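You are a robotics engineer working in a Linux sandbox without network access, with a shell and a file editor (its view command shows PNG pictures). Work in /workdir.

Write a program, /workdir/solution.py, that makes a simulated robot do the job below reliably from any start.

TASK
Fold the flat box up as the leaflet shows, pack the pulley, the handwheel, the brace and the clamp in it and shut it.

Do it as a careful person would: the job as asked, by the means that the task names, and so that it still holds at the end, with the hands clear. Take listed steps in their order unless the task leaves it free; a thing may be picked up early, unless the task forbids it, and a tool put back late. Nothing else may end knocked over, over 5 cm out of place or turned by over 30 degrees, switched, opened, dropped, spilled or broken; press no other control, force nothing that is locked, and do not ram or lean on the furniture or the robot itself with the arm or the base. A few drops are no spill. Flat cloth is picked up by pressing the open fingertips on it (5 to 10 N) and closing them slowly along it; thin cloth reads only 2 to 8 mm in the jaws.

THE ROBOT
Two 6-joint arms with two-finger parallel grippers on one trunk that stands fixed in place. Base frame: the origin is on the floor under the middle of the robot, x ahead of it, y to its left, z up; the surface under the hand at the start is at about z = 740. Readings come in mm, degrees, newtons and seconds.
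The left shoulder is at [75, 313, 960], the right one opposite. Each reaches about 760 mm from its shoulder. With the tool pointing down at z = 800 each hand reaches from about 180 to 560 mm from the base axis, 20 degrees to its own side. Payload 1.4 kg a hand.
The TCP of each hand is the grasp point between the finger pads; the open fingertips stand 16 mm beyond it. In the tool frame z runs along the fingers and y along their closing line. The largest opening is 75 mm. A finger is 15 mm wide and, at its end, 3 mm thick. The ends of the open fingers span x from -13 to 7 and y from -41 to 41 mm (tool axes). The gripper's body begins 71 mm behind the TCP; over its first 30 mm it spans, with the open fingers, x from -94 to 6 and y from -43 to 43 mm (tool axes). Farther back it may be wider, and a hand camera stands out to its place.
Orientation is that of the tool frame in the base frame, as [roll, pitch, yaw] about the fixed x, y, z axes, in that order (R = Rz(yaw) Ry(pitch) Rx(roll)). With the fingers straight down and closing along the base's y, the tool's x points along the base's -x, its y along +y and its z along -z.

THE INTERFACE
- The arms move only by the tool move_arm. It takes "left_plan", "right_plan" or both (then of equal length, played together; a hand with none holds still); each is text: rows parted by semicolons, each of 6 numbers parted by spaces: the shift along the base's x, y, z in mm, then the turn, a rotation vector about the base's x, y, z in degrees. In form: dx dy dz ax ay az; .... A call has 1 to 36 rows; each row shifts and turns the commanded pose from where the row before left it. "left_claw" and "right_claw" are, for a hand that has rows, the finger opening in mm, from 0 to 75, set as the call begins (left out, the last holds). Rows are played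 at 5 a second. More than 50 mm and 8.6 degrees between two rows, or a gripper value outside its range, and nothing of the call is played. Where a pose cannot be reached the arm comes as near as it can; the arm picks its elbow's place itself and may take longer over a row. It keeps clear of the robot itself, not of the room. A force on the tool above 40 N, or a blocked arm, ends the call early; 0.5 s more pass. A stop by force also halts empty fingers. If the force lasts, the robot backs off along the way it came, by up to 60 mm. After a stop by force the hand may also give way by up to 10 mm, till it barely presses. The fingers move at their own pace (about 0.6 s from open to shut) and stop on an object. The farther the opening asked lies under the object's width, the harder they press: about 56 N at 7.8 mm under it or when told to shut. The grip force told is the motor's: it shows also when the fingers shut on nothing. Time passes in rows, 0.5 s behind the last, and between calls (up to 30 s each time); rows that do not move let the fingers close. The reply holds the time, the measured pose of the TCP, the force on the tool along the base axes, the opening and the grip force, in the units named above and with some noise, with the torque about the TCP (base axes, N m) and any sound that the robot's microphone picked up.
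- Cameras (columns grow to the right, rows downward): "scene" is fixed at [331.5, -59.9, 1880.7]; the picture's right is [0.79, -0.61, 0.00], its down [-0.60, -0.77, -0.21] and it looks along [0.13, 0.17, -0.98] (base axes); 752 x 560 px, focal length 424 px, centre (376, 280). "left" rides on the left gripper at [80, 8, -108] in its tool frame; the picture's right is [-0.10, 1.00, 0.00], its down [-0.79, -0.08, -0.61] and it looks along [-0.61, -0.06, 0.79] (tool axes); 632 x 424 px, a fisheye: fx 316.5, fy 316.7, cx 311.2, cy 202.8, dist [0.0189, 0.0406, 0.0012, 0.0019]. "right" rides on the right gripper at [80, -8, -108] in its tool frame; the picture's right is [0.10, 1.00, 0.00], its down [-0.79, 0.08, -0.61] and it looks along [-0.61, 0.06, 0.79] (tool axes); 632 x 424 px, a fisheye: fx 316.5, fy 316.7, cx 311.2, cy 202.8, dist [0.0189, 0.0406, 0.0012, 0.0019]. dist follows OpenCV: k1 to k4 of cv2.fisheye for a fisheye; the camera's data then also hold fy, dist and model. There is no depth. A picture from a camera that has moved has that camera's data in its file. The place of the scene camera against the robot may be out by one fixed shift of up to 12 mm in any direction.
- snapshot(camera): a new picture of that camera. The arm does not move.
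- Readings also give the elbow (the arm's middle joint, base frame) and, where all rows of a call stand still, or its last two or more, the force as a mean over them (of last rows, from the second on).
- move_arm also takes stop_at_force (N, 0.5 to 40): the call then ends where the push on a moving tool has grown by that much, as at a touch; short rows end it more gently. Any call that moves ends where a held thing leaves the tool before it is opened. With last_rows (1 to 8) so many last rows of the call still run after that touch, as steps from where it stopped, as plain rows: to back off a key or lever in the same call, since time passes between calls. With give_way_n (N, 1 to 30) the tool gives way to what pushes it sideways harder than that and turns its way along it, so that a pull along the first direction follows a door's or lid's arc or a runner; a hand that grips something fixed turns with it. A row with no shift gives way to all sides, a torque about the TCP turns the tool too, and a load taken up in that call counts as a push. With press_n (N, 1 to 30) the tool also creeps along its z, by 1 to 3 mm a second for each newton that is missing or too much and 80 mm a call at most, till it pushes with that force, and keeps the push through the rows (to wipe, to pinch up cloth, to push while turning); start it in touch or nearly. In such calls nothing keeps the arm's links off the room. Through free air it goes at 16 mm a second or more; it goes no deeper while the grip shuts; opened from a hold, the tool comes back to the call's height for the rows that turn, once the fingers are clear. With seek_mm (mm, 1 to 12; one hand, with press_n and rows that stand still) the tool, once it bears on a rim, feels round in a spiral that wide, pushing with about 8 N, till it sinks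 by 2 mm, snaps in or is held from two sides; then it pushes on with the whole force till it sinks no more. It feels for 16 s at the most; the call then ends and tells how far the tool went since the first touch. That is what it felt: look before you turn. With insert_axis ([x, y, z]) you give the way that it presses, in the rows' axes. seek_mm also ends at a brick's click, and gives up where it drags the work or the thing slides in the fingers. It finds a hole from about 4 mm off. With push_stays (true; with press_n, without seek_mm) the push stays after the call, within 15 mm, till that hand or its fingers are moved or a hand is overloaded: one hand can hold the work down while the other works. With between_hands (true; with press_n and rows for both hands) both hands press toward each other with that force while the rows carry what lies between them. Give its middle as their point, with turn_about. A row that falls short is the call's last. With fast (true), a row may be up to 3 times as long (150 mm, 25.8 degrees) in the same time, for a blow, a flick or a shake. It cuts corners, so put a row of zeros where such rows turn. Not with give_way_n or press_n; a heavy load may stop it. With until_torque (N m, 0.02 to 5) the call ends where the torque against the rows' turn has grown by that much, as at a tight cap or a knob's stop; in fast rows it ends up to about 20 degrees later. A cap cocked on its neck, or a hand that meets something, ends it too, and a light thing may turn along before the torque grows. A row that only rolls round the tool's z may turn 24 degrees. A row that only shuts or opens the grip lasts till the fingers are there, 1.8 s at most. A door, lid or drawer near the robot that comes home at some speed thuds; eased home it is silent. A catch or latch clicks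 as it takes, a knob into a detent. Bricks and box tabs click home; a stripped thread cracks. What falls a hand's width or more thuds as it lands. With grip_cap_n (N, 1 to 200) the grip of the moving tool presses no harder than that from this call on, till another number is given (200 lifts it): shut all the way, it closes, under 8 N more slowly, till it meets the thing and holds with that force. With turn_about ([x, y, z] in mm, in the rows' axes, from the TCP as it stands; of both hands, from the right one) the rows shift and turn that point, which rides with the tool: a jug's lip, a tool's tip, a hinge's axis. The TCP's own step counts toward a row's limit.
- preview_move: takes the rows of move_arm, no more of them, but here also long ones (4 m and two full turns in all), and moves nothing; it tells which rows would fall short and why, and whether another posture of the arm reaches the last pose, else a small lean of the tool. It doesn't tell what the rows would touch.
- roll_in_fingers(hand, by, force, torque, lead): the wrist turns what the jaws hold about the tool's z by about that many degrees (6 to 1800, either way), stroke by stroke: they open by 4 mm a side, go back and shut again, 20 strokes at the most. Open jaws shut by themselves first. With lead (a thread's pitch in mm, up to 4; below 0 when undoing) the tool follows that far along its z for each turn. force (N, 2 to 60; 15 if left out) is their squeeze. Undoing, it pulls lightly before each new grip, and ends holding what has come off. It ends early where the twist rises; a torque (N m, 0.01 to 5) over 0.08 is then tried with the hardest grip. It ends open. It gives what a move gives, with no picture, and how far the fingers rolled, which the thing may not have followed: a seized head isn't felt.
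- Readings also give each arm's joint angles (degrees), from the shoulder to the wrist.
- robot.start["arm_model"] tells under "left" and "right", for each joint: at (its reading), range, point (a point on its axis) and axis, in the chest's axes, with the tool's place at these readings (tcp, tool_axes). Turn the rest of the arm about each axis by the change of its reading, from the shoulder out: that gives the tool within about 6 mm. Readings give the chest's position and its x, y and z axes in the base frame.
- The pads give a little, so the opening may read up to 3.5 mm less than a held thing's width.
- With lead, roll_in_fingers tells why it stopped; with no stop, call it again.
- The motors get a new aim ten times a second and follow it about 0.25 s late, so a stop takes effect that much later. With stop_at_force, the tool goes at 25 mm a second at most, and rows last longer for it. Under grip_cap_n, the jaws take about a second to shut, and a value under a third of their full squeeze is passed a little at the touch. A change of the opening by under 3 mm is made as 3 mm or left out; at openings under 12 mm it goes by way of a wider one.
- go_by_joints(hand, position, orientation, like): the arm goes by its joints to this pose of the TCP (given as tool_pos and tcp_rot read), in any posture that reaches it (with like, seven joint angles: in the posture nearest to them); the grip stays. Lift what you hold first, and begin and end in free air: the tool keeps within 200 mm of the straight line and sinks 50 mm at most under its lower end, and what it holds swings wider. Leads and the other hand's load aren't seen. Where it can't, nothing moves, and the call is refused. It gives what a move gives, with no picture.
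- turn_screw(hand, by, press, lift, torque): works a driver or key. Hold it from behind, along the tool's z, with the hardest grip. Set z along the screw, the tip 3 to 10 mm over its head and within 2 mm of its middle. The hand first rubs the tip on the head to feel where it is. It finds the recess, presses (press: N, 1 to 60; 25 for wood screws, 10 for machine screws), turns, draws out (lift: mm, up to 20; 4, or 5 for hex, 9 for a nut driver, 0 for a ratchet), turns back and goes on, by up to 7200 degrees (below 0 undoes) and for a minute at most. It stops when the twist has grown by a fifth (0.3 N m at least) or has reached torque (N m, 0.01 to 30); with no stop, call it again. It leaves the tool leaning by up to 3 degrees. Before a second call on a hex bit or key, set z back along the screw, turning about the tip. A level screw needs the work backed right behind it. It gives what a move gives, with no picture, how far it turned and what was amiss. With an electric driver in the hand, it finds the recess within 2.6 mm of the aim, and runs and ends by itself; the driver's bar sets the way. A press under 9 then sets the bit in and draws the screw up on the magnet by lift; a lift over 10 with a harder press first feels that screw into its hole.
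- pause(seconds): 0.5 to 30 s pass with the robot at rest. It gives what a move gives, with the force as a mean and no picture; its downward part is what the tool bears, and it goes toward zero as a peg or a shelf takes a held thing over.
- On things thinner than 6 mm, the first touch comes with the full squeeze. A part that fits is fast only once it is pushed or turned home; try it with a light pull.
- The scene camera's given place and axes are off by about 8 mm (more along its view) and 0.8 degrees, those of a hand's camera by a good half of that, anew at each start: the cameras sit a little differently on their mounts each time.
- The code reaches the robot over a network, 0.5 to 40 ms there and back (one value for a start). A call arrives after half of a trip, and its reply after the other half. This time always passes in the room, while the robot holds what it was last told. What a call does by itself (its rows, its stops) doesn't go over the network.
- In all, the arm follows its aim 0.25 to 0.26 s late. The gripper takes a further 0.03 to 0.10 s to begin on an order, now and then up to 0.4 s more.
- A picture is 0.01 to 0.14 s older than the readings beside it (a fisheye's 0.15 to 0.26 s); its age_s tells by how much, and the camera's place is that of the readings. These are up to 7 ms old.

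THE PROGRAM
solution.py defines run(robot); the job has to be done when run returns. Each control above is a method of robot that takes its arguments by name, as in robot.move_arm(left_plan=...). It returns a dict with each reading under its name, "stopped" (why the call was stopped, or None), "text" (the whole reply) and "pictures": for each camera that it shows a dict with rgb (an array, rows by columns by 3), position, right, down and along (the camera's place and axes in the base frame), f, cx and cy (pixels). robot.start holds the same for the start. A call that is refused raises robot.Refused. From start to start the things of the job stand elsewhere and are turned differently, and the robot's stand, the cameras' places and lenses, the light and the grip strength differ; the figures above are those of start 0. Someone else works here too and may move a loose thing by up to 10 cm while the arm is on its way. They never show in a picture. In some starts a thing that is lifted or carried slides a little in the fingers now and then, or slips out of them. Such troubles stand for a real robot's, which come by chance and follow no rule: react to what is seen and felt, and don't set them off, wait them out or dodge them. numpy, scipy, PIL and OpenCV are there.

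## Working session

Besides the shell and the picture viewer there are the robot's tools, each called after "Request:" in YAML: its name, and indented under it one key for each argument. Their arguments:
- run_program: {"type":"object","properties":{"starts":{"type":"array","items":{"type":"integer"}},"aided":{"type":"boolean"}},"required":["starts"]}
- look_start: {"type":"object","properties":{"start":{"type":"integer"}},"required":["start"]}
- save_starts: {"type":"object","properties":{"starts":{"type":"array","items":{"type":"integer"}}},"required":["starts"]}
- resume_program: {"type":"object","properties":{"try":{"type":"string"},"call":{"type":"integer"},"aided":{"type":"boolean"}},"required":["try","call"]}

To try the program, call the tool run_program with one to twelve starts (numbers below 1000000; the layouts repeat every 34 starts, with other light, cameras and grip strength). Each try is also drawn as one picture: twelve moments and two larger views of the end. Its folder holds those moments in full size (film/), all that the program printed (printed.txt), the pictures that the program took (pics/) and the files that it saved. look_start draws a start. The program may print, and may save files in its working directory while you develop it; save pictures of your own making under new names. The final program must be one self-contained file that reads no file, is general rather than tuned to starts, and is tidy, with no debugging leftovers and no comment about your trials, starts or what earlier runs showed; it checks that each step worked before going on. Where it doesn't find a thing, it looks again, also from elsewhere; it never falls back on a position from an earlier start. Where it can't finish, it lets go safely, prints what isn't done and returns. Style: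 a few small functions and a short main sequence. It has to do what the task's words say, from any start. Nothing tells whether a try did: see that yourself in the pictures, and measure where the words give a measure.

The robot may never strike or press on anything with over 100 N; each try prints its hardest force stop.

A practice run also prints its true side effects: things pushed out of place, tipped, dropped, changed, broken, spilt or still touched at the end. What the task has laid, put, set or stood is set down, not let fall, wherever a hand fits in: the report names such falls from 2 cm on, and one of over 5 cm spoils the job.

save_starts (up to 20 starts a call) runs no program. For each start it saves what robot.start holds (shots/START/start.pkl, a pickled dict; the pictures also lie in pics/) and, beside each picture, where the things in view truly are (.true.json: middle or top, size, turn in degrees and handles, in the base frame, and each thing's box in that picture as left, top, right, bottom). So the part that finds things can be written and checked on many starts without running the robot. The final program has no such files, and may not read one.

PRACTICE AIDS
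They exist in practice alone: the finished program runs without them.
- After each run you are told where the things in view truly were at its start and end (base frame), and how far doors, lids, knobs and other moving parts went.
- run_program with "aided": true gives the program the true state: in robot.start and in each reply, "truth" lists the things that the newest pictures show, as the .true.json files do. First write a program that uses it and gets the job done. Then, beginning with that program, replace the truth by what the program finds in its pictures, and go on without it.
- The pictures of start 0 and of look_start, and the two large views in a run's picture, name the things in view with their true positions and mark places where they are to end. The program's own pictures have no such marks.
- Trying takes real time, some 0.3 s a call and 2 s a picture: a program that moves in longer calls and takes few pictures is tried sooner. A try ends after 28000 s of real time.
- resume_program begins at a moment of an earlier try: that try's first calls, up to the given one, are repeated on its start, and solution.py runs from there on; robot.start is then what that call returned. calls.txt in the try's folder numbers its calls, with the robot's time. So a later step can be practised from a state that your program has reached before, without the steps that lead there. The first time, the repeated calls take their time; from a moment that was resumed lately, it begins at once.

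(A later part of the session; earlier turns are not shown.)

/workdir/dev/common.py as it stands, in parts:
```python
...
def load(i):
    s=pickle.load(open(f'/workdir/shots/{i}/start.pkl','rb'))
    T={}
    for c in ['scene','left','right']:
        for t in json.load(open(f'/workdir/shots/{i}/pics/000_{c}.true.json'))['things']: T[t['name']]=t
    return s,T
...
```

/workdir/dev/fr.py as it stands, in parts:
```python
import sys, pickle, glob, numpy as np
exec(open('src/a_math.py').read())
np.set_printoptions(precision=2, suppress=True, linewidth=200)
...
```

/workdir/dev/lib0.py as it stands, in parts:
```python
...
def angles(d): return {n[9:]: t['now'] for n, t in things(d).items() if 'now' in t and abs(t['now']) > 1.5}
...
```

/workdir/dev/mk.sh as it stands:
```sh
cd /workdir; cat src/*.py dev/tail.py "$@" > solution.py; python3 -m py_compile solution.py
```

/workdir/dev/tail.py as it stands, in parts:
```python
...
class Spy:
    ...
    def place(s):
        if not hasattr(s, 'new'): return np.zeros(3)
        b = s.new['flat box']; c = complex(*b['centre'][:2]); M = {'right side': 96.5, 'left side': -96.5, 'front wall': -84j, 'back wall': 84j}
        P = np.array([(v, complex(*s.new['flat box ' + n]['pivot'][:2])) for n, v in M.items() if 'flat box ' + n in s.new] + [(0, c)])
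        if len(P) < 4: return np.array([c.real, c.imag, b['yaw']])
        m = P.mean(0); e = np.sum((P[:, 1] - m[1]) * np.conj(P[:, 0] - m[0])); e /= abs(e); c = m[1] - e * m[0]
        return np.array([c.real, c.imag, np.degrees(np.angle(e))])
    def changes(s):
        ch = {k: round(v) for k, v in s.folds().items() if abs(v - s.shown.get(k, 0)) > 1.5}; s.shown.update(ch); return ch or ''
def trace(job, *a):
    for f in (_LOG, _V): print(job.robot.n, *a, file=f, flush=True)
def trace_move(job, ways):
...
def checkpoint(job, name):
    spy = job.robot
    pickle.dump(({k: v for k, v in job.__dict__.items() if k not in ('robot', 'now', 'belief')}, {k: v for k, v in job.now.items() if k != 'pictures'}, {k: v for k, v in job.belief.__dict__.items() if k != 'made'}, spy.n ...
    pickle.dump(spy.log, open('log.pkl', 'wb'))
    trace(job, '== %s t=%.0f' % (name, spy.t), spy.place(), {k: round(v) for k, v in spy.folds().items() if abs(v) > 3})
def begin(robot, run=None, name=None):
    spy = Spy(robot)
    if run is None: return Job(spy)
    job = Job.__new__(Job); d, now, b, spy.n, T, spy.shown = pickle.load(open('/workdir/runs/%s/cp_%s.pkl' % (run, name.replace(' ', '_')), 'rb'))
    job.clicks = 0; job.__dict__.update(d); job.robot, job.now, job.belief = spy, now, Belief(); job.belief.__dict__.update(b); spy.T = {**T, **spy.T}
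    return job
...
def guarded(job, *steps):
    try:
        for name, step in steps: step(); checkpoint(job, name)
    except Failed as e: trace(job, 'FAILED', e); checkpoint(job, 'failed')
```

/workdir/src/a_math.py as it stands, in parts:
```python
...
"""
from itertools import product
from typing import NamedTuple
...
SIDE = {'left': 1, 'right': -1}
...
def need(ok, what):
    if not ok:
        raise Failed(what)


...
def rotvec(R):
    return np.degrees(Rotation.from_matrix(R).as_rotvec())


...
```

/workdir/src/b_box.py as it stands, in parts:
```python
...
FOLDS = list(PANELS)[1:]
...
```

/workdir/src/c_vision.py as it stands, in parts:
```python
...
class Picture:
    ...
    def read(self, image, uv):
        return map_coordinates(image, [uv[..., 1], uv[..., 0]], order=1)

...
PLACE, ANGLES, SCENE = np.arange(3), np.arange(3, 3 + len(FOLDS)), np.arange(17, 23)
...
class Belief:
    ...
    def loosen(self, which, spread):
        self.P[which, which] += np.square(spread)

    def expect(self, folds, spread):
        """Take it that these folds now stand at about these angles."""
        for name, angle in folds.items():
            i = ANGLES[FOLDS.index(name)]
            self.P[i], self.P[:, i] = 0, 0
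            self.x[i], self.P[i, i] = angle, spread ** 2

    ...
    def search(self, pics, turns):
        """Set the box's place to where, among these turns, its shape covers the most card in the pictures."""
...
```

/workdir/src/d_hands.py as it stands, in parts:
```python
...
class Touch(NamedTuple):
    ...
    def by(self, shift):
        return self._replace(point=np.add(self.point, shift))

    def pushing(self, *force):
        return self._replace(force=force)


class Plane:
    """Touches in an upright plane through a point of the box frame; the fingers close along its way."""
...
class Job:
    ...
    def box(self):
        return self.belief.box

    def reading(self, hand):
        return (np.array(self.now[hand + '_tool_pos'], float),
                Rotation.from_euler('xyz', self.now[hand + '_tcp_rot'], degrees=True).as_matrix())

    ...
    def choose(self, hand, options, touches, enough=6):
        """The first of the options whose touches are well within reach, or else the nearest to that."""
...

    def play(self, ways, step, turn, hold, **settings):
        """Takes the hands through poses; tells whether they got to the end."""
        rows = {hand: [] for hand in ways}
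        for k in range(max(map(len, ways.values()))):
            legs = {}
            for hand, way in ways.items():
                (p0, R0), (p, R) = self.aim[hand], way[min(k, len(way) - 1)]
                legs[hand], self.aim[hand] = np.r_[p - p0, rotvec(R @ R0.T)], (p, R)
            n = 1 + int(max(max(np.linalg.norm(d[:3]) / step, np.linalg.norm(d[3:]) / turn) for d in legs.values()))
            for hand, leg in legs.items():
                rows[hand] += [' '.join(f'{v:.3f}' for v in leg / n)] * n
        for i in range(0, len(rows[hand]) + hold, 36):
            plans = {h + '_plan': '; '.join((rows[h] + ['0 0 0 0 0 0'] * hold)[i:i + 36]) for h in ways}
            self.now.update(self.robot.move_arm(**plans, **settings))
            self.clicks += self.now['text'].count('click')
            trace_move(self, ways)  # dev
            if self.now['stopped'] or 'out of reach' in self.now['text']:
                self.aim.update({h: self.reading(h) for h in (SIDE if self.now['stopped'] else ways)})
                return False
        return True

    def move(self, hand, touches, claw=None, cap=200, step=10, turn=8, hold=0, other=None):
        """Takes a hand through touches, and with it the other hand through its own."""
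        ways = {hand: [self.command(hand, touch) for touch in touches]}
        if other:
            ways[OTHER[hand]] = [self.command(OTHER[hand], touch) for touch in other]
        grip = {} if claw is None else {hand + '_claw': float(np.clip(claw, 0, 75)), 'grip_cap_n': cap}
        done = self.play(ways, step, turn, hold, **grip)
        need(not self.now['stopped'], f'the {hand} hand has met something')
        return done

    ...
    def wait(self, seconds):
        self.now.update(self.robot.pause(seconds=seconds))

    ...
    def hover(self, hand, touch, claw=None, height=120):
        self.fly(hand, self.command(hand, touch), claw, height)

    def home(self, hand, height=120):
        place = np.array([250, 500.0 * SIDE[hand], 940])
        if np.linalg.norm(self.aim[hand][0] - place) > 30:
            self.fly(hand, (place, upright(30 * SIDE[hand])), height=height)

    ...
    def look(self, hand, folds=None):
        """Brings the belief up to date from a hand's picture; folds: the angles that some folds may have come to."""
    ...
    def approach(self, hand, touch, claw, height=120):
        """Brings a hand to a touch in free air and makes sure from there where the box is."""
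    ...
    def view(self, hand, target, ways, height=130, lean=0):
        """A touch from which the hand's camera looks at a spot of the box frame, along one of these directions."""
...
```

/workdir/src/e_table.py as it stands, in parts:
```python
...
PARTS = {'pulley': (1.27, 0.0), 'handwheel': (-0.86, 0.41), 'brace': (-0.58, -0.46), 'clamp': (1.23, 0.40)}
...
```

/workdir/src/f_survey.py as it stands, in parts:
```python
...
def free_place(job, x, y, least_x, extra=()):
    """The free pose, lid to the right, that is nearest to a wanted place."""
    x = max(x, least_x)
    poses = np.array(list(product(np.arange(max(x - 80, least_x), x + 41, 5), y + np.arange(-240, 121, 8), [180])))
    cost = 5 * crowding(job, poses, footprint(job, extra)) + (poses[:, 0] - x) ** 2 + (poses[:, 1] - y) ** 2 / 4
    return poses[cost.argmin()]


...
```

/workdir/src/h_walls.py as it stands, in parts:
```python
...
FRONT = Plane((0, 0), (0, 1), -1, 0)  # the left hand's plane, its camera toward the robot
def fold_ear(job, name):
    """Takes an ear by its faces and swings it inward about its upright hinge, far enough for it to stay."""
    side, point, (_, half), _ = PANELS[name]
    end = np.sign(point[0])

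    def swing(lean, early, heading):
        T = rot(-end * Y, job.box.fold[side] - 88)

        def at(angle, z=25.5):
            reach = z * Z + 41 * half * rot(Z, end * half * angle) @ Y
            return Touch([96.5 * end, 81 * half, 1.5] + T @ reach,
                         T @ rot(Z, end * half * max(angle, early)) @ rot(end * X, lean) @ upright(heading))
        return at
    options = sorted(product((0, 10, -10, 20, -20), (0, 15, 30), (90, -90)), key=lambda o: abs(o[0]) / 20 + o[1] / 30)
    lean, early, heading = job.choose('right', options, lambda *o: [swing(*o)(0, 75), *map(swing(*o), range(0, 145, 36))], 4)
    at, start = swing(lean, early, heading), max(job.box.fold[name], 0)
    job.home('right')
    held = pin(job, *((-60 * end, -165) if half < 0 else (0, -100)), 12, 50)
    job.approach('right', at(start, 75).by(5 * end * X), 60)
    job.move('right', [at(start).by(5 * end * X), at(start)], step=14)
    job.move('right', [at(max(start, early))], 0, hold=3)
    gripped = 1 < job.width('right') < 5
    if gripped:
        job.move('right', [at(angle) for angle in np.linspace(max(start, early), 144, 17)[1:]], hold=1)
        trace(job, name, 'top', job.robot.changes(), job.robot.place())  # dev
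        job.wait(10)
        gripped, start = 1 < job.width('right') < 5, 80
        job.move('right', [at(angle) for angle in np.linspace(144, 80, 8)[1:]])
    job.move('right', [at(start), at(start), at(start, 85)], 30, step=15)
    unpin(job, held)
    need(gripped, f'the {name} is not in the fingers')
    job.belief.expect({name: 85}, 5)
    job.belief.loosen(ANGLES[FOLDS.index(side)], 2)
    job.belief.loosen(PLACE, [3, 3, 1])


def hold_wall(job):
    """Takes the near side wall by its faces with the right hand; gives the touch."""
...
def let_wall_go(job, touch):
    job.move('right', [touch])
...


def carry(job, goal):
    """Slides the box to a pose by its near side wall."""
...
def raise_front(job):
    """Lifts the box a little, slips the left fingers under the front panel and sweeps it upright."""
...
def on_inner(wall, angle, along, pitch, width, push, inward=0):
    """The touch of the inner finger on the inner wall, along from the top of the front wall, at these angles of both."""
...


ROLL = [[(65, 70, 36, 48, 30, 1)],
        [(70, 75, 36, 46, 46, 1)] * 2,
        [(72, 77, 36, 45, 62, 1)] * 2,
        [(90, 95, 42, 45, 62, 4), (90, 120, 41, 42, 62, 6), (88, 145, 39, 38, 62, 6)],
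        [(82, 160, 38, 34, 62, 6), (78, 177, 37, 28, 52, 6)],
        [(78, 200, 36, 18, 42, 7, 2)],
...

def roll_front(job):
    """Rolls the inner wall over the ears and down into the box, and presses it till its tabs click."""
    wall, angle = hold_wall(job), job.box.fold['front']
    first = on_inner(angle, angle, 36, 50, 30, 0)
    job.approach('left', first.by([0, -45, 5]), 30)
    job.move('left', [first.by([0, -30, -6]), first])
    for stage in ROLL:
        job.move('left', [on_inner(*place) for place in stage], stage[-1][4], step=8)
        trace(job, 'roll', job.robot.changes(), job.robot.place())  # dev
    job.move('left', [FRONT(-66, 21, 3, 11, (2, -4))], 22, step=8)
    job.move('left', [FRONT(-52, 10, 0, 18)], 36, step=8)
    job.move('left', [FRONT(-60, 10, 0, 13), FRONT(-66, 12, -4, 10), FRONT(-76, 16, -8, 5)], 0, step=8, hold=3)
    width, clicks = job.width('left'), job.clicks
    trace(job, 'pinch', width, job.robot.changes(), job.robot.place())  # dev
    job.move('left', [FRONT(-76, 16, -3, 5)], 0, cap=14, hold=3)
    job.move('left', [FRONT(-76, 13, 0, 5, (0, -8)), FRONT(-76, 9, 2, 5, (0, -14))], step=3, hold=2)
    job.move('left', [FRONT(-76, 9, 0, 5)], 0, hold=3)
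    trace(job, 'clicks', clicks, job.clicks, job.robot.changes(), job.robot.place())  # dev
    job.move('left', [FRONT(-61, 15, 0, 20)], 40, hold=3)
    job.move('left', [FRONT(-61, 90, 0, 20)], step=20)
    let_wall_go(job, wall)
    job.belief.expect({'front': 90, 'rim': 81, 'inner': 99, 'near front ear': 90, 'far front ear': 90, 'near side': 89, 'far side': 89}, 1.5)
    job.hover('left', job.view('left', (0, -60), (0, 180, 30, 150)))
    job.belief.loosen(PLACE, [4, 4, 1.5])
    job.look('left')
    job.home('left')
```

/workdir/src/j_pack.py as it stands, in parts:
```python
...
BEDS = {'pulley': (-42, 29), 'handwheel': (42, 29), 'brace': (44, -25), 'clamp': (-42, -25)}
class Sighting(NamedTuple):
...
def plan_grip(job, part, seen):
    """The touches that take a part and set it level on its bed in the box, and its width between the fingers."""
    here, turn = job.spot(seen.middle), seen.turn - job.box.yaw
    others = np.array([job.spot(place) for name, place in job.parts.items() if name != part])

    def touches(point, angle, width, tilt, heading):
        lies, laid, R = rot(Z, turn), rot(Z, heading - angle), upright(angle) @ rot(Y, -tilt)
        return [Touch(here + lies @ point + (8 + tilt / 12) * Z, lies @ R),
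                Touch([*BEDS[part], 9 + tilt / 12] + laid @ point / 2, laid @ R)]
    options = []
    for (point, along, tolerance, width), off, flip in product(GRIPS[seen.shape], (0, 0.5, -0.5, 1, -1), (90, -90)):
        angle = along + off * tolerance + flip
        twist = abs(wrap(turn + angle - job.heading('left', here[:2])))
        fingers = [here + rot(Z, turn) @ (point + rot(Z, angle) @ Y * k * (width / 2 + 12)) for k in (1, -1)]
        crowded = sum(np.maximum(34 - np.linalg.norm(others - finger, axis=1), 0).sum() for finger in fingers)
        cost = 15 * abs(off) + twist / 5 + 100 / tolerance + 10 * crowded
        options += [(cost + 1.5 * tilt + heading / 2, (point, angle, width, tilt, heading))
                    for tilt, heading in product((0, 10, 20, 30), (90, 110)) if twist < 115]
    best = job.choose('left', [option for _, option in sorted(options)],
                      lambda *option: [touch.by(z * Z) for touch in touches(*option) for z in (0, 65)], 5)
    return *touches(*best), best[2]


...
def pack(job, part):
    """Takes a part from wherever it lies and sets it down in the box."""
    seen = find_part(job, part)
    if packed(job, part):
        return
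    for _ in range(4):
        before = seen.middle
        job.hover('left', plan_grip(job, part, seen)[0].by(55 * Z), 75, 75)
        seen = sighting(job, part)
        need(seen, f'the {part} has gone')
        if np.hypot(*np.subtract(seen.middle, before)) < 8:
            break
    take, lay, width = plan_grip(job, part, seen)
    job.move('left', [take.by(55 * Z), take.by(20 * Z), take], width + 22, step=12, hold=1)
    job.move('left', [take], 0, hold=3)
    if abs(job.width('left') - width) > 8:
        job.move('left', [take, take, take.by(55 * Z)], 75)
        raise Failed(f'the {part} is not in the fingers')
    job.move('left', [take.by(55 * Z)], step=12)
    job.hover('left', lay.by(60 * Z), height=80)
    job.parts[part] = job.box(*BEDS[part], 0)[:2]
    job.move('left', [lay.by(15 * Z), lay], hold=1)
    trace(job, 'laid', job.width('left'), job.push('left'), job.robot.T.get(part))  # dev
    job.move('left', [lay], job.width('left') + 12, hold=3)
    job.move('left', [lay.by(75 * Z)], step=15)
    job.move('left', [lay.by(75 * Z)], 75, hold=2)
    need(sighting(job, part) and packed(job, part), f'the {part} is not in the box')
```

```bash
cd /workdir; python3 - <<'E'
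s=open('src/h_walls.py').read()
s=s.replace("def at(angle, z=25.5):","def at(angle, z=29):").replace("z * Z + 41 * half","z * Z + 42 * half")
s=s.replace("range(0, 145, 36)","range(0, 153, 38)")
s=s.replace("np.linspace(max(start, early), 144, 17)","np.linspace(max(start, early), top, 17)")
s=s.replace("gripped, start = 1 < job.width('right') < 5, 80","gripped, start = 1 < job.width('right') < 5, rest").replace("np.linspace(144, 80, 8)","np.linspace(top, rest, 8)")
s=s.replace("    end = np.sign(point[0])\n","    end, (top, rest) = np.sign(point[0]), (154, 94) if half > 0 else (146, 85)\n")
s=s.replace("job.belief.expect({name: 85}, 5)","job.belief.expect({name: rest - 2}, 4)")
old=s[s.index("def roll_front"):]
new='''def pinch_front(job):
    """Squeezes the inner wall against the outer one; tells whether both are in the fingers."""
    job.move('left', [FRONT(-52, 10, 0, 18)], 36, step=8)
    job.move('left', [FRONT(-60, 10, 0, 13), FRONT(-66, 12, -4, 10), FRONT(-76, 16, -8, 5)], 0, step=8, hold=3)
    width = job.width('left')
    trace(job, 'pinch', width, job.robot.changes(), job.robot.place())  # dev
    job.move('left', [FRONT(-61, 15, 0, 20)], 40, hold=3)
    job.move('left', [FRONT(-61, 80, 0, 20)], step=20)
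    return 6 < width < 14


def press_rim(job, heard):
    """Presses on the top of the double wall with the back of a finger till its tabs click."""
    touch = FRONT(-38, 43, 50)
    job.move('left', [touch.by(35 * Z)], 0)
    for force in (10, 16, 22):
        if job.clicks == heard:
            job.move('left', [touch, touch.pushing(0, 0, -force)], step=8, hold=2)
            trace(job, 'rim', force, job.push('left'), job.clicks, job.robot.changes(), job.robot.place())  # dev
    job.move('left', [touch, touch.by(40 * Z)])


def roll_front(job):
    """Rolls the inner wall over the ears and down into the box, and presses it till its tabs click."""
    wall, angle, heard = hold_wall(job), job.box.fold['front'], job.clicks
    first = on_inner(angle, angle, 36, 50, 30, 0)
    job.approach('left', first.by([0, -45, 5]), 30)
    job.move('left', [first.by([0, -30, -6]), first])
    for stage in ROLL:
        job.move('left', [on_inner(*place) for place in stage], stage[-1][4], step=8)
        trace(job, 'roll', job.robot.changes(), job.robot.place())  # dev
    job.move('left', [FRONT(-66, 21, 3, 11, (2, -4))], 22, step=8)
    if pinch_front(job):
        press_rim(job, heard)
    let_wall_go(job, wall)
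    need(job.clicks > heard, 'the tabs of the front wall have not clicked')
    job.belief.expect({'front': 90, 'rim': 82, 'inner': 98, 'near front ear': 90, 'far front ear': 90, 'near side': 89, 'far side': 89}, 1.5)
    job.hover('left', job.view('left', (0, -60), (0, 180, 30, 150)))
    job.belief.loosen(PLACE, [4, 4, 1.5])
    job.look('left')
'''
s=s.replace(old,new)
open('src/h_walls.py','w').write(s)
E
cat > src/i_lid.py <<'E'


# ---------------------------------------------------------------- back wall and lid

def lid_point(back, lid, along):
    """y and z of the point of the lid that lies along from its hinge, with back wall and lid at these angles."""
    a, b = np.radians([back, back + lid])
    return np.array([84 + 48 * np.cos(a) + along * np.cos(b), 1.5 + 48 * np.sin(a) + along * np.sin(b)])


def lid_plane(job, touches):
    """The plane in which the right hand best reaches some touches on the lid."""
    options = [((0, 0), (0, 1), flip, lean) for lean in (0, 10, -10, 20, -20) for flip in (-1, 1)]
    return Plane(*job.choose('right', options, lambda *option: touches(Plane(*option))))


def pin_floor(job):
    """Presses the middle of the floor down with the left hand's shut fingers."""
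    touch = FRONT(3, 3, 35).by(4 * X)
    job.approach('left', touch.by([0, -40, 72]), 0)
    job.move('left', [touch.by([0, -8, 25]), touch, touch.pushing(0, 0, -12)])
    need(job.push('left')[2] < -5, 'the hand does not hold the box down')


LEAVE_FLOOR = [FRONT(3, 3, 35), FRONT(-8, 29, 44), FRONT(-60, 64, 54), FRONT(-135, 80, 54)]


def look_at_lid(job):
    """Looks at back wall and lid from the side."""
    job.belief.loosen(PLACE, [3, 3, 1])
    job.hover('right', job.view('right', (30, 110), (180, 150, 210), 240), 75, 260)
    job.look('right', {'back': range(0, 95, 5), 'lid': range(-5, 100, 5)})


def stand_lid(job):
    """Takes the lid by its flap and lifts it with the back wall, so far that both stay well off the table."""
    def on_flap(at, rise, along=19):
        slope = rise + job.box.fold['flap']
        y, z = lid_point(0.85 * rise, 0.15 * rise, 158) + along * np.array([np.cos(np.radians(slope)), np.sin(np.radians(slope))])
        return at(y, z, slope - 90)
    start = job.box.fold['back'] + 0.75 * job.box.fold['lid']
    if job.box.fold['back'] > 22:
        return
    at = lid_plane(job, lambda at: [on_flap(at, 0, 80), *(on_flap(at, rise) for rise in (0, 40, 75))])
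    pin_floor(job)
    job.approach('right', on_flap(at, start, 80), 32)
    job.move('right', [on_flap(at, start)])
    job.move('right', [on_flap(at, start)], 0, hold=3)
    if 1 < job.width('right') < 5:
        job.move('right', [on_flap(at, rise) for rise in np.linspace(start, 75, 12)], step=14, hold=1)
        trace(job, 'lid up', job.robot.changes(), job.robot.place())  # dev
        job.wait(10)
        start = 42
        job.move('right', [on_flap(at, rise) for rise in np.linspace(75, start, 6)], step=14)
        job.belief.expect({'back': 36, 'lid': 3}, 5)
    job.move('right', [on_flap(at, start)] * 2 + [on_flap(at, start, 90)], 40, step=14)
    job.move('left', LEAVE_FLOOR, step=14)
    look_at_lid(job)
    job.home('right', 260)
    need(job.box.fold['back'] > 22, 'the back wall does not stay up')


def behind_lid(at, back, lid, along, pitch=50, force=(0, 0)):
    """The touch of the upper of the open fingers on the lid's outside."""
    slope = np.radians(back + lid)
    y, z = lid_point(back, lid, along) + 4 * np.array([np.sin(slope), -np.cos(slope)])
    return at(y, z - 1, -pitch, -37.5, force)


def bracing(at, lid, force):
    """The touch with the upper finger on the lid and the lower one against the back wall."""
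    pitch = np.interp(lid, [66, 88], [43, 32])
    return behind_lid(at, 90, lid, (75 * np.cos(np.radians(pitch)) - 2) / np.sin(np.radians(lid)), pitch, force)


def at_flap(y, z, force=(0, 0)):
    """The touch of the lower of the half open left fingers."""
    return FRONT(y, z - 1, 35, -16, force)


def lower_lid(job):
    """Pushes the back wall upright and the lid most of the way down with the right hand; gives its plane."""
    back, lid = job.box.fold['back'], job.box.fold['lid']
    stages = [(back, lid, 135, 0), (50, 5, 130, 1), (60, 10, 120, 1), (75, 12, 100, 2), (85, 15, 70, 3), (90, 20, 52, 4), (90, 30, 50, 4)]

    def way(at):
        return [behind_lid(at, max(a, back), max(b, lid), along if lid < 25 else 52, 50, (-push, 0)) for a, b, along, push in stages]
    at = lid_plane(job, lambda at: [way(at)[0].by([0, 60, 10]), *way(at)[::3], bracing(at, 66, (0, 0)), bracing(at, 88, (0, -12))])
    if lid < 40:
        pin_floor(job)
    job.hover('right', way(at)[0].by([0, 70, 0]), 75, 60)
    job.move('right', way(at), hold=1)
    trace(job, 'upright', job.robot.changes(), job.robot.place())  # dev
    if lid < 40:
        job.move('right', [behind_lid(at, 90, 35, 50, 50, (-4, -2)), behind_lid(at, 90, 46, 50, 48, (-3, -4))], step=4, hold=1)
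        trace(job, 'half', job.robot.changes(), job.robot.place())  # dev
        job.move('left', LEAVE_FLOOR, step=14, other=[behind_lid(at, 90, 50, 50, 46, (-1, -4))])
    job.move('right', [bracing(at, 67, (0, -4))], step=4, hold=1)
    trace(job, 'low', job.robot.changes(), job.robot.place())  # dev
    return at


def shut(job):
    """Lowers the lid, bends its flap inward between the left fingers, tucks it in and presses the lid home."""
    at = lower_lid(job)
    job.belief.expect({'back': 90, 'lid': 63, 'near back ear': 90, 'far back ear': 90}, 3)
    job.belief.loosen(PLACE, [2, 3, 1])
    job.belief.loosen(ANGLES[FOLDS.index('flap')], 8)
    job.hover('left', at_flap(-150, 125), 32)
    job.look('left')
    job.move('left', [at_flap(-95, 125), at_flap(-95, 87, (0, -1))], step=8, hold=1)
    trace(job, 'take', job.robot.changes(), job.robot.place())  # dev
    for y, z, push in ((-82, 83, 2), (-72, 79, 4), (-66, 77, 5)):
        job.move('left', [at_flap(y, z, (push, -1))], step=6, hold=1, other=[bracing(at, 70, (-push, -2))])
        trace(job, 'die', job.robot.changes(), job.robot.place())  # dev
    job.move('left', [at_flap(-67, 65, (4, -2)), at_flap(-68, 52, (4, -3)), at_flap(-70, 49, (3, -6))], step=4, hold=1,
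             other=[bracing(at, lid, (-4, -3)) for lid in (76, 82, 84)])
    trace(job, 'tuck', job.robot.changes(), job.robot.place())  # dev
    job.move('right', [bracing(at, 87, (-2, -10))], step=4, hold=1)
    job.move('left', [at_flap(-90, 70), at_flap(-110, 95)], step=6, other=[bracing(at, 88, (0, -12))])
    trace(job, 'out', job.robot.changes(), job.robot.place())  # dev
    press = FRONT(-58, 50, 30)
    job.move('left', [press.by(35 * Z), press, press.pushing(0, 0, -10)], 0, step=8, hold=1)
    job.wait(10)
    trace(job, 'home', job.robot.changes(), job.robot.place())  # dev
    job.move('right', [bracing(at, 88, (0, 0)).by(shift) for shift in ([0, 8, 5], [0, 50, 70])], step=12)
    job.move('left', [press.by(4 * Z), press.by([0, -30, 60])], step=8)
    job.belief.expect({'back': 88, 'lid': 92, 'flap': 88, 'near wing': 90, 'far wing': 90}, 3)
    job.home('left')
    look_at_lid(job)
    job.home('right', 260)
    need(job.box.fold['back'] > 80 and job.box.fold['lid'] > 82, 'the lid does not stay shut')
E
cat > dev/f5.py <<'E'
def run(robot):
    job = begin(robot, '086_start0', 'flap'); job.belief.expect({'near wing': 90}, 3)
    guarded(job, *[(n, lambda n=n: fold_ear(job, n)) for n in ('far front ear', 'near front ear', 'far back ear', 'near back ear')], ('front', lambda: raise_front(job)),
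      ('C', lambda: carry(job, free_place(job, 360, -80, job.edge + 100))), ('roll', lambda: roll_front(job)), ('lid', lambda: stand_lid(job)),
      *[(p, lambda p=p: pack(job, p)) for p in PARTS], ('shut', lambda: shut(job)))
E
sed -i 's/product((0, 10, 20, 30), (90, 110))/product((0, 10, 20, 30, 40), (90, 110))/' src/j_pack.py; sh dev/mk.sh dev/f5.py
```

```text
(no output)
```

Request:
resume_program:
  try: "086_start0"
  call: 239
  aided: true

```text
start 0: the program ran to its end; ended at 921 s after 98 calls; force stops 0; side effects: flatbox front is still touched; flatbox inner is still touched; flatbox right side is still touched; picture: runs/089_start0/film.png
truly, at the start (base frame, mm): flat box middle [519.0, -166.0, 741.0], turned 138.0 degrees; pulley middle [596.0, 177.0, 753.0], turned 166.0 degrees; flat box inside top [518.0, -167.0, 743.0], turned 138.0 degrees; handwheel middle [520.0, 195.0, 753.0], turned 176.0 degrees; brace middle [578.0, 101.0, 753.0], turned 158.0 degrees; clamp middle [502.0, 119.0, 753.0], turned -169.0 degrees; flat box right back ear middle [357.0, -164.0, 741.0], turned to 0.0 degrees (shut 90.0, open 0.0); flat box right side middle [430.0, -84.0, 741.0], turned to 0.0 degrees (shut 90.0, open 0.0); flat box right lid wing middle [293.0, -250.0, 741.0], turned to 0.0 degrees (shut 90.0, open 0.0); flat box back wall middle [446.0, -246.0, 741.0], turned to -0.0 degrees (shut 90.0, open 0.0); flat box lid middle [377.0, -322.0, 741.0], turned to 0.0 degrees (shut 90.0, open 0.0); flat box right front ear middle [504.0, -3.0, 741.0], turned to -0.0 degrees (shut 90.0, open 0.0); flat box lid flap middle [310.0, -395.0, 741.0], turned to 0.0 degrees (shut 90.0, open 0.0); flat box front wall middle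 [592.0, -86.0, 741.0], turned to -0.0 degrees (shut 90.0, open 0.0); flat box left back ear middle [535.0, -327.0, 741.0], turned to 0.0 degrees (shut 90.0, open 0.0); flat box wall top middle [611.0, -66.0, 741.0], turned to 0.0 degrees (shut 90.0, open 0.0)
truly, at the end (base frame, mm): flat box middle [366.0, -78.0, 741.0], turned -180.0 degrees; pulley middle [596.0, 177.0, 753.0], turned 166.0 degrees; flat box inside top [366.0, -80.0, 743.0], turned -180.0 degrees; handwheel middle [520.0, 195.0, 753.0], turned 176.0 degrees; brace middle [578.0, 101.0, 753.0], turned 158.0 degrees; clamp middle [502.0, 119.0, 753.0], turned -169.0 degrees; flat box wall top middle [365.0, 4.0, 789.0], turned to 95.3 degrees (shut 90.0, open 0.0); flat box inner wall middle [365.0, -18.0, 775.0], turned to 34.3 degrees (shut 90.0, open 0.0); flat box front wall middle [365.0, 7.0, 766.0], turned to 88.0 degrees (shut 90.0, open 0.0); flat box right back ear middle [297.0, -160.0, 766.0], turned to 88.4 degrees (shut 90.0, open 0.0); flat box right side middle [269.0, -79.0, 766.0], turned to 89.9 degrees (shut 90.0, open 0.0); flat box left front ear middle [433.0, 4.0, 766.0], turned to 89.5 degrees (shut 90.0, open 0.0); flat box right front ear middle [298.0, 3.0, 766.0], turned to 89.5 degrees (shut 90.0, open 0.0); flat box back wall middle [367.0, -186.0, 741.0], turned to 0.0 degrees (shut 90.0, open 0.0); flat box left side middle [462.0, -77.0, 766.0], turned to 89.8 degrees (shut 90.0, open 0.0); flat box right lid wing middle [275.0, -293.0, 760.0], turned to 89.7 degrees (shut 90.0, open 0.0)
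truly, parts that move: flat box right back ear turns from 90 (shut) to 0 (open) degrees: 0 at the start, -1.2 to 153.7 on the way, 88.4 at the end; flat box right side turns from 90 (shut) to 0 (open) degrees: 0 at the start, 0 to 90.8 on the way, 89.9 at the end; flat box right lid wing turns from 90 (shut) to 0 (open) degrees: 0 at the start, 0 to 151.2 on the way, 89.7 at the end; flat box back wall turns from 90 (shut) to 0 (open) degrees: -0 at the start, -1.3 to 1.6 on the way, 0 at the end; flat box lid turns from 90 (shut) to 0 (open) degrees: 0 at the start, -0.2 to 0.1 on the way, -0 at the end; flat box right front ear turns from 90 (shut) to 0 (open) degrees: -0 at the start, -1.2 to 145.5 on the way, 89.5 at the end; flat box lid flap turns from 90 (shut) to 0 (open) degrees: 0 at the start, 0 to 101.3 on the way, 58.5 at the end; flat box front wall turns from 90 (shut) to 0 (open) degrees: -0 at the start, -0.3 to 90.6 on the way, 88 at the end
```

```bash
cd /workdir; grep -v "^[0-9]* \(choose\|let_wall\|hold_wall\)" runs/089_start0/moves.txt | grep -v "fold_ear [lr] .* w \(30\|50\|60\|75\)" | cut -c1-200 | tail -75
```

```text
250 fold_ear r [-56 -84  33] F [-8 -2  1] w 2.0 g 56   {'far front ear': 86}
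252 unpin l [  59 -192   80] F [ 0 -2  1] w 50.0 g 0   
253 unpin l [ 142 -737  179] F [1 0 0] w 50.0 g 0   
253 == far front ear t=653 [ 435.8 -223.  -176.5] {'flap': 59, 'near side': 80, 'far side': 84, 'near wing': 90, 'far wing': 103, 'far front ear': 85}
255 pin l [ -61 -178   63] F [ 1  0 -1] w 50.0 g 0   
256 look left 0.84/0.5 [ 440.8 -228.1  183. ] err [ 5.  -5.1 -0.4] {'flap': (55, 59)}
257 pin l [ -59 -169    3] F [ -1   5 -22] w 50.0 g 0   
259 look right 0.91/0.5 [ 440.3 -228.5  182.9] err [ 4.1 -3.3 -0.4] {'flap': (55, 59)}
261 fold_ear r [ 100 -121   32] F [ 2  3 -1] w 2.0 g 56   {'near side': 82, 'near front ear': 0}
262 fold_ear r [ 77 -46  34] F [ 2  1 -3] w 2.0 g 56   {'near front ear': 145}
262 near front ear top  [ 436.4 -225.2 -176.8]
264 fold_ear r [ 60 -84  36] F [-1 -1 -2] w 2.0 g 56   {'near front ear': 86}
266 unpin l [ -59 -193   81] F [ 7 -3  1] w 50.0 g 0   
267 unpin l [ 147 -744  182] F [ 0 -1  0] w 50.0 g 0   
267 == near front ear t=707 [ 436.4 -228.  -177. ] {'flap': 59, 'near side': 81, 'far side': 84, 'near wing': 90, 'far wing': 103, 'near front ear': 86, 'far front ear': 85}
269 pin l [  -2 -115   58] F [-4  3  0] w 50.0 g 0   
270 look left 0.95/0.5 [ 441.9 -232.1  182.7] err [ 5.5 -4.1 -0.3] {'flap': (55, 59)}
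271 pin l [   1 -102    4] F [ -1   3 -22] w 50.0 g 0   
273 look right 0.95/0.5 [ 440.5 -233.6  182.4] err [ 2.7 -1.4 -0.3] {'flap': (55, 59)}
275 fold_ear r [-99 126  30] F [ 3  0 -2] w 2.0 g 56   {'far side': 86}
276 fold_ear r [-80  43  32] F [5 0 0] w 2.0 g 56   {'far back ear': 153}
276 far back ear top  [ 437.8 -232.2 -177.3]
278 fold_ear r [-55  79  34] F [ 4 -1  0] w 2.0 g 56   {'far back ear': 94}
280 unpin l [   1 -126   81] F [ 3 -3  1] w 50.0 g 0   
281 unpin l [ 154 -750  182] F [ 3  1 -1] w 50.0 g 0   
281 == far back ear t=761 [ 438.8 -234.2 -177.3] {'flap': 59, 'near side': 81, 'far side': 84, 'near wing': 90, 'far wing': 103, 'near front ear': 86, 'far front ear': 85, 'far back ear': 92}
283 pin l [   0 -114   62] F [ 0  0 -1] w 50.0 g 0   
284 look left 0.92/0.5 [ 442.5 -239.1  182.2] err [ 3.7 -4.9 -0.5] {'flap': (55, 59), 'near front ear': (82, 86)}
285 pin l [   1 -102    4] F [  0   3 -19] w 50.0 g 0   
287 look right 0.90/0.5 [ 444.1 -239.5  182.6] err [ 4.9 -2.7 -0.1] {'flap': (55, 59), 'near front ear': (82, 86)}
289 fold_ear r [101 123  30] F [0 0 0] w 2.0 g 56   {'near back ear': 0}
290 fold_ear r [82 44 32] F [-1  2  0] w 2.0 g 56   {'near back ear': 154}
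290 near back ear top  [ 439.8 -236.8 -177.3]
292 fold_ear r [58 79 35] F [4 0 0] w 2.0 g 56   {'near back ear': 95}
294 unpin l [  -1 -128   81] F [-1  0  1] w 50.0 g 0   
295 unpin l [ 153 -751  185] F [1 1 0] w 50.0 g 0   
295 == near back ear t=813 [ 440.2 -238.2 -177.3] {'flap': 59, 'near side': 81, 'far side': 84, 'near wing': 90, 'far wing': 103, 'near front ear': 86, 'far front ear': 85, 'near back ear': 92, 'far b
297 look right 0.98/0.5 [ 444.2 -239.6  182.5] err [ 4.  -1.4 -0.2] {'flap': (55, 59)}
300 raise_front l [  -2 -210   72] F [ 1  0 -1] w 0.0 g 41   
301 look left 0.92/0.5 [ 446.  -243.   182.2] err [ 3.1 -4.9 -0.6] {'flap': (55, 59), 'near side': (81, 89), 'near back ear': (92, 88)}
302 raise_front l [  -1 -205   28] F [-3  2 -2] w 0.0 g 41   {'near side': 79}
302 raise_front r [95 51 52] F [1 1 3] w 2.0 g 56   {'near side': 79}
303 raise_front l [  -1 -166    3] F [-3  8 -3] w 0.0 g 41   {'front': 2, 'near side': 81}
304 raise_front r [98 55 16] F [ -2  -3 -21] w 2.0 g 56   {'front': 6, 'rim': 4, 'inner': 3, 'near side': 91}
305 raise_front l [  1 -83  52] F [0 3 2] w 0.0 g 41   {'front': 82, 'rim': 6, 'inner': 1, 'near front ear': 89, 'far front ear': 88}
305 sweep  [ 441.4 -247.2 -179.7]
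307 raise_front l [   1 -209   70] F [ 2 -1  1] w 0.0 g 41   {'front': 47, 'far front ear': 86}
311 raise_front l [  93 -150  132] F [-1  3  1] w 0.0 g 41   
312 look left 0.96/0.5 [ 447.2 -246.7  181.5] err [ 6.5 -4.8 -0.3] {'flap': (55, 59), 'near back ear': (92, 88)}
313 raise_front l [ 177 -758  185] F [ 2  1 -1] w 0.0 g 41   
313 == front t=868 [ 441. -242. -178.] {'front': 46, 'rim': 6, 'flap': 59, 'near side': 81, 'far side': 83, 'near wing': 90, 'far wing': 102, 'near front ear': 87, 'far front ear': 86, 'near back ear'
315 look right 0.98/0.5 [ 446.2 -246.5  181.3] err [ 5.6 -4.5 -0.4] {'flap': (55, 59), 'near back ear': (92, 88)}
318 carry r [95 51 20] F [2 1 0] w 2.0 g 56   
322 carry r [ 65 -21 130] F [ 1  1 -2] w 75.0 g 0   
323 look right 0.89/0.5 [368.6 -81.1 180.1] err [ 6.4 -4.1 -0.5] {'flap': (55, 58), 'near back ear': (92, 88)}
323 == C t=896 [ 362.2  -77.  -179.4] {'front': 46, 'rim': 6, 'flap': 58, 'near side': 81, 'far side': 83, 'near wing': 90, 'far wing': 102, 'near front ear': 87, 'far front ear': 86, 'near back ear':
325 look right 0.97/0.5 [367.9 -80.4 180.1] err [ 5.7 -3.4 -0.6] {'flap': (55, 58), 'near back ear': (92, 88)}
328 roll_front l [  -2 -195   57] F [-1  0 -2] w 30.0 g 0   
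329 look left 0.93/0.5 [367.7 -79.4 180.2] err [ 1.8 -2.7 -0.5] {'near side': (81, 89), 'near back ear': (92, 88)}
330 roll_front l [   1 -155   51] F [3 0 2] w 30.0 g 0   
331 roll_front l [   1 -131   67] F [-1  2  0] w 30.0 g 0   {'front': 64}
331 roll  [ 366.1  -77.  -179.3]
332 roll_front l [   1 -129   66] F [0 1 0] w 46.0 g 0   {'front': 69}
332 roll  [ 366.1  -77.  -179.3]
333 roll_front l [   0 -132   62] F [-1  0 -1] w 62.0 g 0   {'front': 71}
333 roll  [ 366.1  -77.  -179.3]
334 roll_front l [ -1 -78  58] F [-2  3 -6] w 62.0 g 1   {'front': 91, 'rim': 36, 'inner': 13, 'near front ear': 91, 'far front ear': 93}
334 roll  [ 366.2  -77.4 -179.2]
335 roll_front l [ -3 -76  46] F [-3  1 -6] w 52.5 g 2   {'front': 88, 'rim': 67, 'near front ear': 89}
335 roll  [ 366.2  -77.4 -179.2]
336 roll_front l [ -2 -73  37] F [ -2   1 -10] w 42.8 g 2   {'rim': 90, 'far side': 90, 'near front ear': 96, 'far front ear': 95}
336 roll  [ 366.2  -77.6 -179.5]
337 roll_front l [ -3 -71  29] F [ 1  0 -2] w 33.0 g 1 stopped in row 1 (left hand): the held thing left the tool; the comman  {'rim': 95, 'inner': 34, 'near front ear': 90, 'far front ear': 90}
337 FAILED the left hand has met something
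337 == failed t=921 [ 365.6  -78.  -179.5] {'front': 88, 'rim': 95, 'inner': 34, 'flap': 58, 'near side': 90, 'far side': 90, 'near wing': 90, 'far wing': 102, 'near front ear': 90, 'far front ear': 9
```

```bash
cd /workdir; grep -rho "stopped in row [^|]*left the tool[^|]*" runs/*/log.txt runs/*/moves.txt runs/*/printed.txt 2>/dev/null | sort | uniq -c | sort -rn | head; python3 - <<'E'
import pickle
d=pickle.load(open('/workdir/runs/089_start0/cp_failed.pkl','rb')); print(d[1]['stopped']); print(d[1]['text'][:1500])
d=pickle.load(open('/workdir/runs/087_start0/cp_failed.pkl','rb')); print(d[1]['text'][:600]); print(d[1]['left_contact_force'])
E
```

```text
      7 stopped in row 4 (right hand): the held thing left the tool; the comma
      3 stopped in row 6 (right hand): the held thing left the tool; the comma
      1 stopped in row 5 (right hand): the held thing left the tool; the commanded pose   {'left lid wing': 32.0}
      1 stopped in row 4 (right hand): the held thing left the tool; the commanded pose   {'right side': 85.2}
      1 stopped in row 4 (right hand): the held thing left the tool; the commanded pose   {'left lid wing': 23.3}
      1 stopped in row 1 (right hand): the held thing left the tool; the comma
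      1 stopped in row 1 (left hand): the held thing left the tool; the comman  {'rim': 95, 'inner': 34, 'near front ear': 90, 'far front ear': 90}
      1 stopped in row 1 (left hand): the held thing left the tool; the comman 
stopped in row 1 (left hand): the held thing left the tool; the commanded pose is now the measured one
time_s: 920.7
left_tool_pos: [368.9, -0.0, 783.6]
left_tcp_rot: [-168.2, -1.6, -177.4]
left_contact_force: [1.1, -0.4, 2.4]
left_torque: [-0.1, 0.01, -0.02]
left_gripper_width: 33.0
left_grip_force: 1.2
left_joint angles: [36.5, 47.1, 0.0, 85.3, 41.3, 79.9, 39.9]
left_elbow: [230.9, 173.1, 1140.0]
right_tool_pos: [266.9, -134.7, 768.1]
right_tcp_rot: [177.6, 31.2, -93.0]
right_contact_force: [-0.3, -0.9, 0.8]
right_torque: [0.13, -0.07, 0.01]
right_gripper_width: 2.0
right_grip_force: 55.9
right_joint angles: [28.9, 14.1, 0.0, 146.7, 3.6, 62.5, -54.9]
right_elbow: [134.0, -258.8, 1216.0]
left joints allow a turn about the tool's z of: [160.0, -80.0]
chest position: [-0.1, 0.0, 959.8]
chest axes: [[1.0, 0.0, 0.0001], [0.0, 1.0, 0.0], [-0.0001, 0.0, 1.0]]
stops so far: 1, the hardest at 40 N
stopped in row 1 (left hand): the held thing left the tool; the commanded pose is now the measured one
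time_s: 964.3
left_tool_pos: [372.7, -107.4, 756.6]
left_tcp_rot: [-144.6, -3.0, -178.4]
left_contact_force: [-0.9, 0.5, 2.3]
left_torque: [-0.11, -0.02, 0.01]
left_gripper_width: 0.0
left_grip_force: 42.1
left_joint angles: [40.6, 56.8, 0.0, 82.7, 16.7, 62.8, 49.1]
left_elbow: [242.9, 143.0, 1105.0]
right_tool_pos: [364.8, -452.3, 759.2]
right_tcp_rot: [122.3, 10.0, 160.4]
right_contact_force: [-2.3, 1.9, 1.3]
right_torque: [0.09, 0.02, -0.07]
right_gripper_width: 0.0
right_grip_force: 0.0
right_joint angles: [-46.0, 62.2, 0.0, 82.2, 64.8, 37.0, -46.7]
right_elbow: [236.0, -482.0, 1082.9]
rig
[-0.9, 0.5, 2.3]
```

```bash
cd /workdir; python3 - <<'E'
s=open('src/d_hands.py').read()
old=s[s.index("    def play(self"):s.index("    def move(self")]
new='''    def play(self, ways, step, turn, hold, **settings):
        """Takes the hands through poses; tells whether they got to the end."""
        rows, leads_to = {hand: [] for hand in ways}, []
        for k in range(max(map(len, ways.values()))):
            legs = {}
            for hand, way in ways.items():
                (p0, R0), (p, R) = self.aim[hand], way[min(k, len(way) - 1)]
                legs[hand], self.aim[hand] = np.r_[p - p0, rotvec(R @ R0.T)], (p, R)
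            n = 1 + int(max(max(np.linalg.norm(d[:3]) / step, np.linalg.norm(d[3:]) / turn) for d in legs.values()))
            leads_to += [k] * n
            for hand, leg in legs.items():
                rows[hand] += [' '.join(f'{v:.3f}' for v in leg / n)] * n
        leads_to += leads_to[-1:] * hold
        for i in range(0, len(leads_to), 36):
            plans = {h + '_plan': '; '.join((rows[h] + ['0 0 0 0 0 0'] * hold)[i:i + 36]) for h in ways}
            self.now.update(self.robot.move_arm(**plans, **settings))
            self.clicks += self.now['text'].count('click')
            trace_move(self, ways)  # dev
            stopped, wanted = self.now['stopped'], dict(self.aim)
            if stopped or 'out of reach' in self.now['text']:
                self.aim.update({h: self.reading(h) for h in (SIDE if stopped else ways)})
                slipped = re.search(r'row (\\d+).*left the tool', stopped or '')
                if not slipped:
                    return False
                k = leads_to[min(i + int(slipped[1]), len(leads_to)) - 1]
                return self.play({h: ways.get(h, [])[k:] or [wanted[h]] for h in SIDE}, step, turn, hold, **settings)
        return True

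'''
s=s.replace(old,new); open('src/d_hands.py','w').write(s)
s=open('src/a_math.py').read()
s=s.replace("from itertools import product","import re\nfrom itertools import product"); open('src/a_math.py','w').write(s)
s=open('src/j_pack.py').read()
s=s.replace("""    job.parts[part] = job.box(*BEDS[part], 0)[:2]
""","""    need(job.width('left') > 10, f'the {part} has slipped out of the fingers')
    job.parts[part] = job.box(*BEDS[part], 0)[:2]
"""); open('src/j_pack.py','w').write(s)
s=open('dev/tail.py').read()
s=s.replace("job.clicks = 0; job.__dict__","job.__dict__"); open('dev/tail.py','w').write(s)
E
cat > dev/f5.py <<'E'
def run(robot):
    job = begin(robot, '089_start0', 'C')
    guarded(job, ('roll', lambda: roll_front(job)), ('lid', lambda: stand_lid(job)),
      *[(p, lambda p=p: pack(job, p)) for p in PARTS], ('shut', lambda: shut(job)))
E
sh dev/mk.sh dev/f5.py
```

```text
(no output)
```

Request:
resume_program:
  try: "089_start0"
  call: 323
  aided: true

```text
start 0: the program ran to its end; ended at 948 s after 27 calls; force stops 0; side effects: none; picture: runs/090_start0/film.png
truly, at the start (base frame, mm): flat box middle [519.0, -166.0, 741.0], turned 138.0 degrees; pulley middle [596.0, 177.0, 753.0], turned 166.0 degrees; flat box inside top [518.0, -167.0, 743.0], turned 138.0 degrees; handwheel middle [520.0, 195.0, 753.0], turned 176.0 degrees; brace middle [578.0, 101.0, 753.0], turned 158.0 degrees; clamp middle [502.0, 119.0, 753.0], turned -169.0 degrees; flat box right back ear middle [357.0, -164.0, 741.0], turned to 0.0 degrees (shut 90.0, open 0.0); flat box right side middle [430.0, -84.0, 741.0], turned to 0.0 degrees (shut 90.0, open 0.0); flat box right lid wing middle [293.0, -250.0, 741.0], turned to 0.0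 degrees (shut 90.0, open 0.0); flat box back wall middle [446.0, -246.0, 741.0], turned to -0.0 degrees (shut 90.0, open 0.0); flat box lid middle [377.0, -322.0, 741.0], turned to 0.0 degrees (shut 90.0, open 0.0); flat box right front ear middle [504.0, -3.0, 741.0], turned to -0.0 degrees (shut 90.0, open 0.0); flat box lid flap middle [310.0, -395.0, 741.0], turned to 0.0 degrees (shut 90.0, open 0.0); flat box front wall middle [592.0, -86.0, 741.0], turned to -0.0 degrees (shut 90.0, open 0.0); flat box left back ear middle [535.0, -327.0, 741.0], turned to 0.0 degrees (shut 90.0, open 0.0); flat box wall top middle [611.0, -66.0, 741.0], turned to 0.0 degrees (shut 90.0, open 0.0)
truly, at the end (base frame, mm): flat box middle [365.0, -78.0, 741.0], turned -180.0 degrees; pulley middle [596.0, 177.0, 753.0], turned 166.0 degrees; flat box inside top [365.0, -80.0, 743.0], turned -180.0 degrees; handwheel middle [520.0, 195.0, 753.0], turned 176.0 degrees; brace middle [578.0, 101.0, 753.0], turned 158.0 degrees; flat box wall top middle [364.0, 3.0, 791.0], turned to 70.1 degrees (shut 90.0, open 0.0); flat box inner wall middle [364.0, -2.0, 768.0], turned to 106.9 degrees (shut 90.0, open 0.0); flat box front wall middle [364.0, 6.0, 766.0], turned to 89.6 degrees (shut 90.0, open 0.0); flat box left front ear middle [432.0, 3.0, 766.0], turned to 89.6 degrees (shut 90.0, open 0.0); flat box right side middle [268.0, -79.0, 766.0], turned to 89.7 degrees (shut 90.0, open 0.0); flat box left side middle [462.0, -78.0, 766.0], turned to 88.3 degrees (shut 90.0, open 0.0); flat box right back ear middle [296.0, -161.0, 766.0], turned to 86.8 degrees (shut 90.0, open 0.0); flat box left back ear middle [436.0, -158.0, 766.0], turned to 91.0 degrees (shut 90.0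, open 0.0); flat box back wall middle [366.0, -187.0, 741.0], turned to 0.0 degrees (shut 90.0, open 0.0); flat box lid flap middle [367.0, -379.0, 758.0], turned to 58.5 degrees (shut 90.0, open 0.0); order tray middle [549.0, 148.0, 745.0], turned 166.0 degrees
truly, parts that move: flat box right back ear turns from 90 (shut) to 0 (open) degrees: 0 at the start, -1 to 153.7 on the way, 86.8 at the end; flat box right side turns from 90 (shut) to 0 (open) degrees: 0 at the start, 0 to 90.8 on the way, 89.7 at the end; flat box right lid wing turns from 90 (shut) to 0 (open) degrees: 0 at the start, 0 to 90 on the way, 89.7 at the end; flat box back wall turns from 90 (shut) to 0 (open) degrees: -0 at the start, -1.3 to 2 on the way, 0 at the end; flat box lid turns from 90 (shut) to 0 (open) degrees: 0 at the start, 0 to 0.1 on the way, -0 at the end; flat box right front ear turns from 90 (shut) to 0 (open) degrees: -0 at the start, -1 to 145.5 on the way, 89.6 at the end; flat box lid flap turns from 90 (shut) to 0 (open) degrees: 0 at the start, 0 to 58.8 on the way, 58.5 at the end; flat box front wall turns from 90 (shut) to 0 (open) degrees: -0 at the start, -0.3 to 90.6 on the way, 89.6 at the end
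```

```bash
cd /workdir; tail -28 runs/090_start0/moves.txt | cut -c1-200
```

```text
333 roll  [ 365.6  -77.3 -179.6]
334 roll_front l [  0 -79  58] F [-1  3 -5] w 62.0 g 1   {'front': 91, 'rim': 37, 'inner': 13, 'near front ear': 91, 'far front ear': 93}
334 roll  [ 365.6  -78.  -179.5]
335 roll_front l [ -2 -76  45] F [ 1 -2 -6] w 52.2 g 2   {'front': 88, 'rim': 69, 'far front ear': 95}
335 roll  [ 365.6  -78.  -179.5]
336 roll_front l [ -1 -74  37] F [-2  1 -8] w 42.8 g 2   {'front': 86, 'rim': 91, 'far side': 90, 'near front ear': 94}
336 roll  [ 365.4  -78.  -179.5]
337 roll_front l [ -2 -75  27] F [-3  2 -6] w 33.0 g 1   {'front': 88, 'rim': 97, 'inner': 39, 'near front ear': 90, 'far front ear': 90}
337 roll  [ 364.8  -78.2 -179.8]
338 roll_front l [  0 -75  23] F [-3  4 -9] w 22.5 g 3   {'inner': 56}
339 pinch_front l [  1 -69  11] F [ 3 -3 -1] w 33.5 g 4   {'inner': 52}
340 pinch_front l [ -1 -81  16] F [-1  7 -3] w 9.2 g 56   {'front': 90, 'rim': 71, 'inner': 109, 'back': 2, 'far side': 88}
340 pinch 9.2  [365.8 -78.8 179.2]
341 pinch_front l [  2 -84  13] F [ 1 -2  0] w 40.2 g 0   
342 pinch_front l [  0 -84  76] F [ 2 -3  2] w 40.2 g 0   
343 press_rim l [  1 -39  78] F [ 1  0 -1] w 0.0 g 41   
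344 press_rim l [  2 -43  35] F [-2 -1 -9] w 0.0 g 41   {'back': 0}
344 rim 10 [-1.5 -1.4 -9.2] 0  [ 364.6  -78.2 -179.7]
345 press_rim l [  3 -44  34] F [ -2   2 -18] w 0.0 g 41   {'inner': 107}
345 rim 16 [ -2.2   1.5 -17.8] 0  [ 364.6  -78.2 -179.7]
346 press_rim l [  3 -44  32] F [ -5   3 -26] w 0.0 g 40   
346 rim 22 [ -4.9   3.2 -26.2] 0  [ 364.6  -78.2 -179.7]
347 press_rim l [  2 -40  80] F [0 0 2] w 0.0 g 41   
348 let_wall_go r [95 52 15] F [0 1 1] w 2.0 g 56   
349 let_wall_go r [96 50 97] F [0 0 1] w 40.0 g 0   
350 let_wall_go r [118 424 182] F [ 0 -1  0] w 40.0 g 0   
350 FAILED the tabs of the front wall have not clicked
350 == failed t=948 [ 364.6  -78.2 -179.7] {'front': 90, 'rim': 70, 'inner': 107, 'flap': 58, 'near side': 90, 'far side': 88, 'near wing': 90, 'far wing': 102, 'near front ear': 90, 'far front ear': 
```

```bash
cd /workdir; grep -l "click" runs/*/log.txt runs/*/printed.txt | tr '\n' ' '; for f in $(grep -l "click" runs/0[0-7]*/log.txt | head -3); do echo "== $f"; grep -B7 -A4 "click" $f | cut -c1-210 | head -24; done
```

```text
runs/058_start5/log.txt runs/087_start0/log.txt runs/088_start0/log.txt runs/090_start0/log.txt == runs/058_start5/log.txt
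   box [419.4 -96.8] 176.8 tilt 1
290 ease l tip [  0 -81  14] F [ 4 -1  1] w 9.4 g 11   {'inner wall': 110.1, 'front wall': 90.4, 'wall top': 69.9, 'right back ear': 81.0, 'right side': 88.9, 'right front ear': 89.9, 'left front ear': 89.9, 'l
291 down l tip [  0 -83   6] F [  1  -2 -16] w 9.4 g 12  ['heard: click, click'] {'inner wall': 100.1, 'wall top': 80.3}
['heard: click, click']
292 pinch l tip [  0 -81   9] F [-1  2 -2] w 8.6 g 58   {'wall top': 81.4}
{'front wall': 89.6, 'inner wall': 99.2, 'wall top': 81.4, 'right back ear': 81.0, 'right side': 88.8, 'right front ear': 89.6, 'left front ear': 89.6, 'left side': 89.0}
294 open l tip [  1 -81  12] F [ 4 -2  1] w 39.6 g 0   {'inner wall': 98.3}
295 up l tip [  0 -81  87] F [ 1 -1  0] w 39.6 g 0   
```

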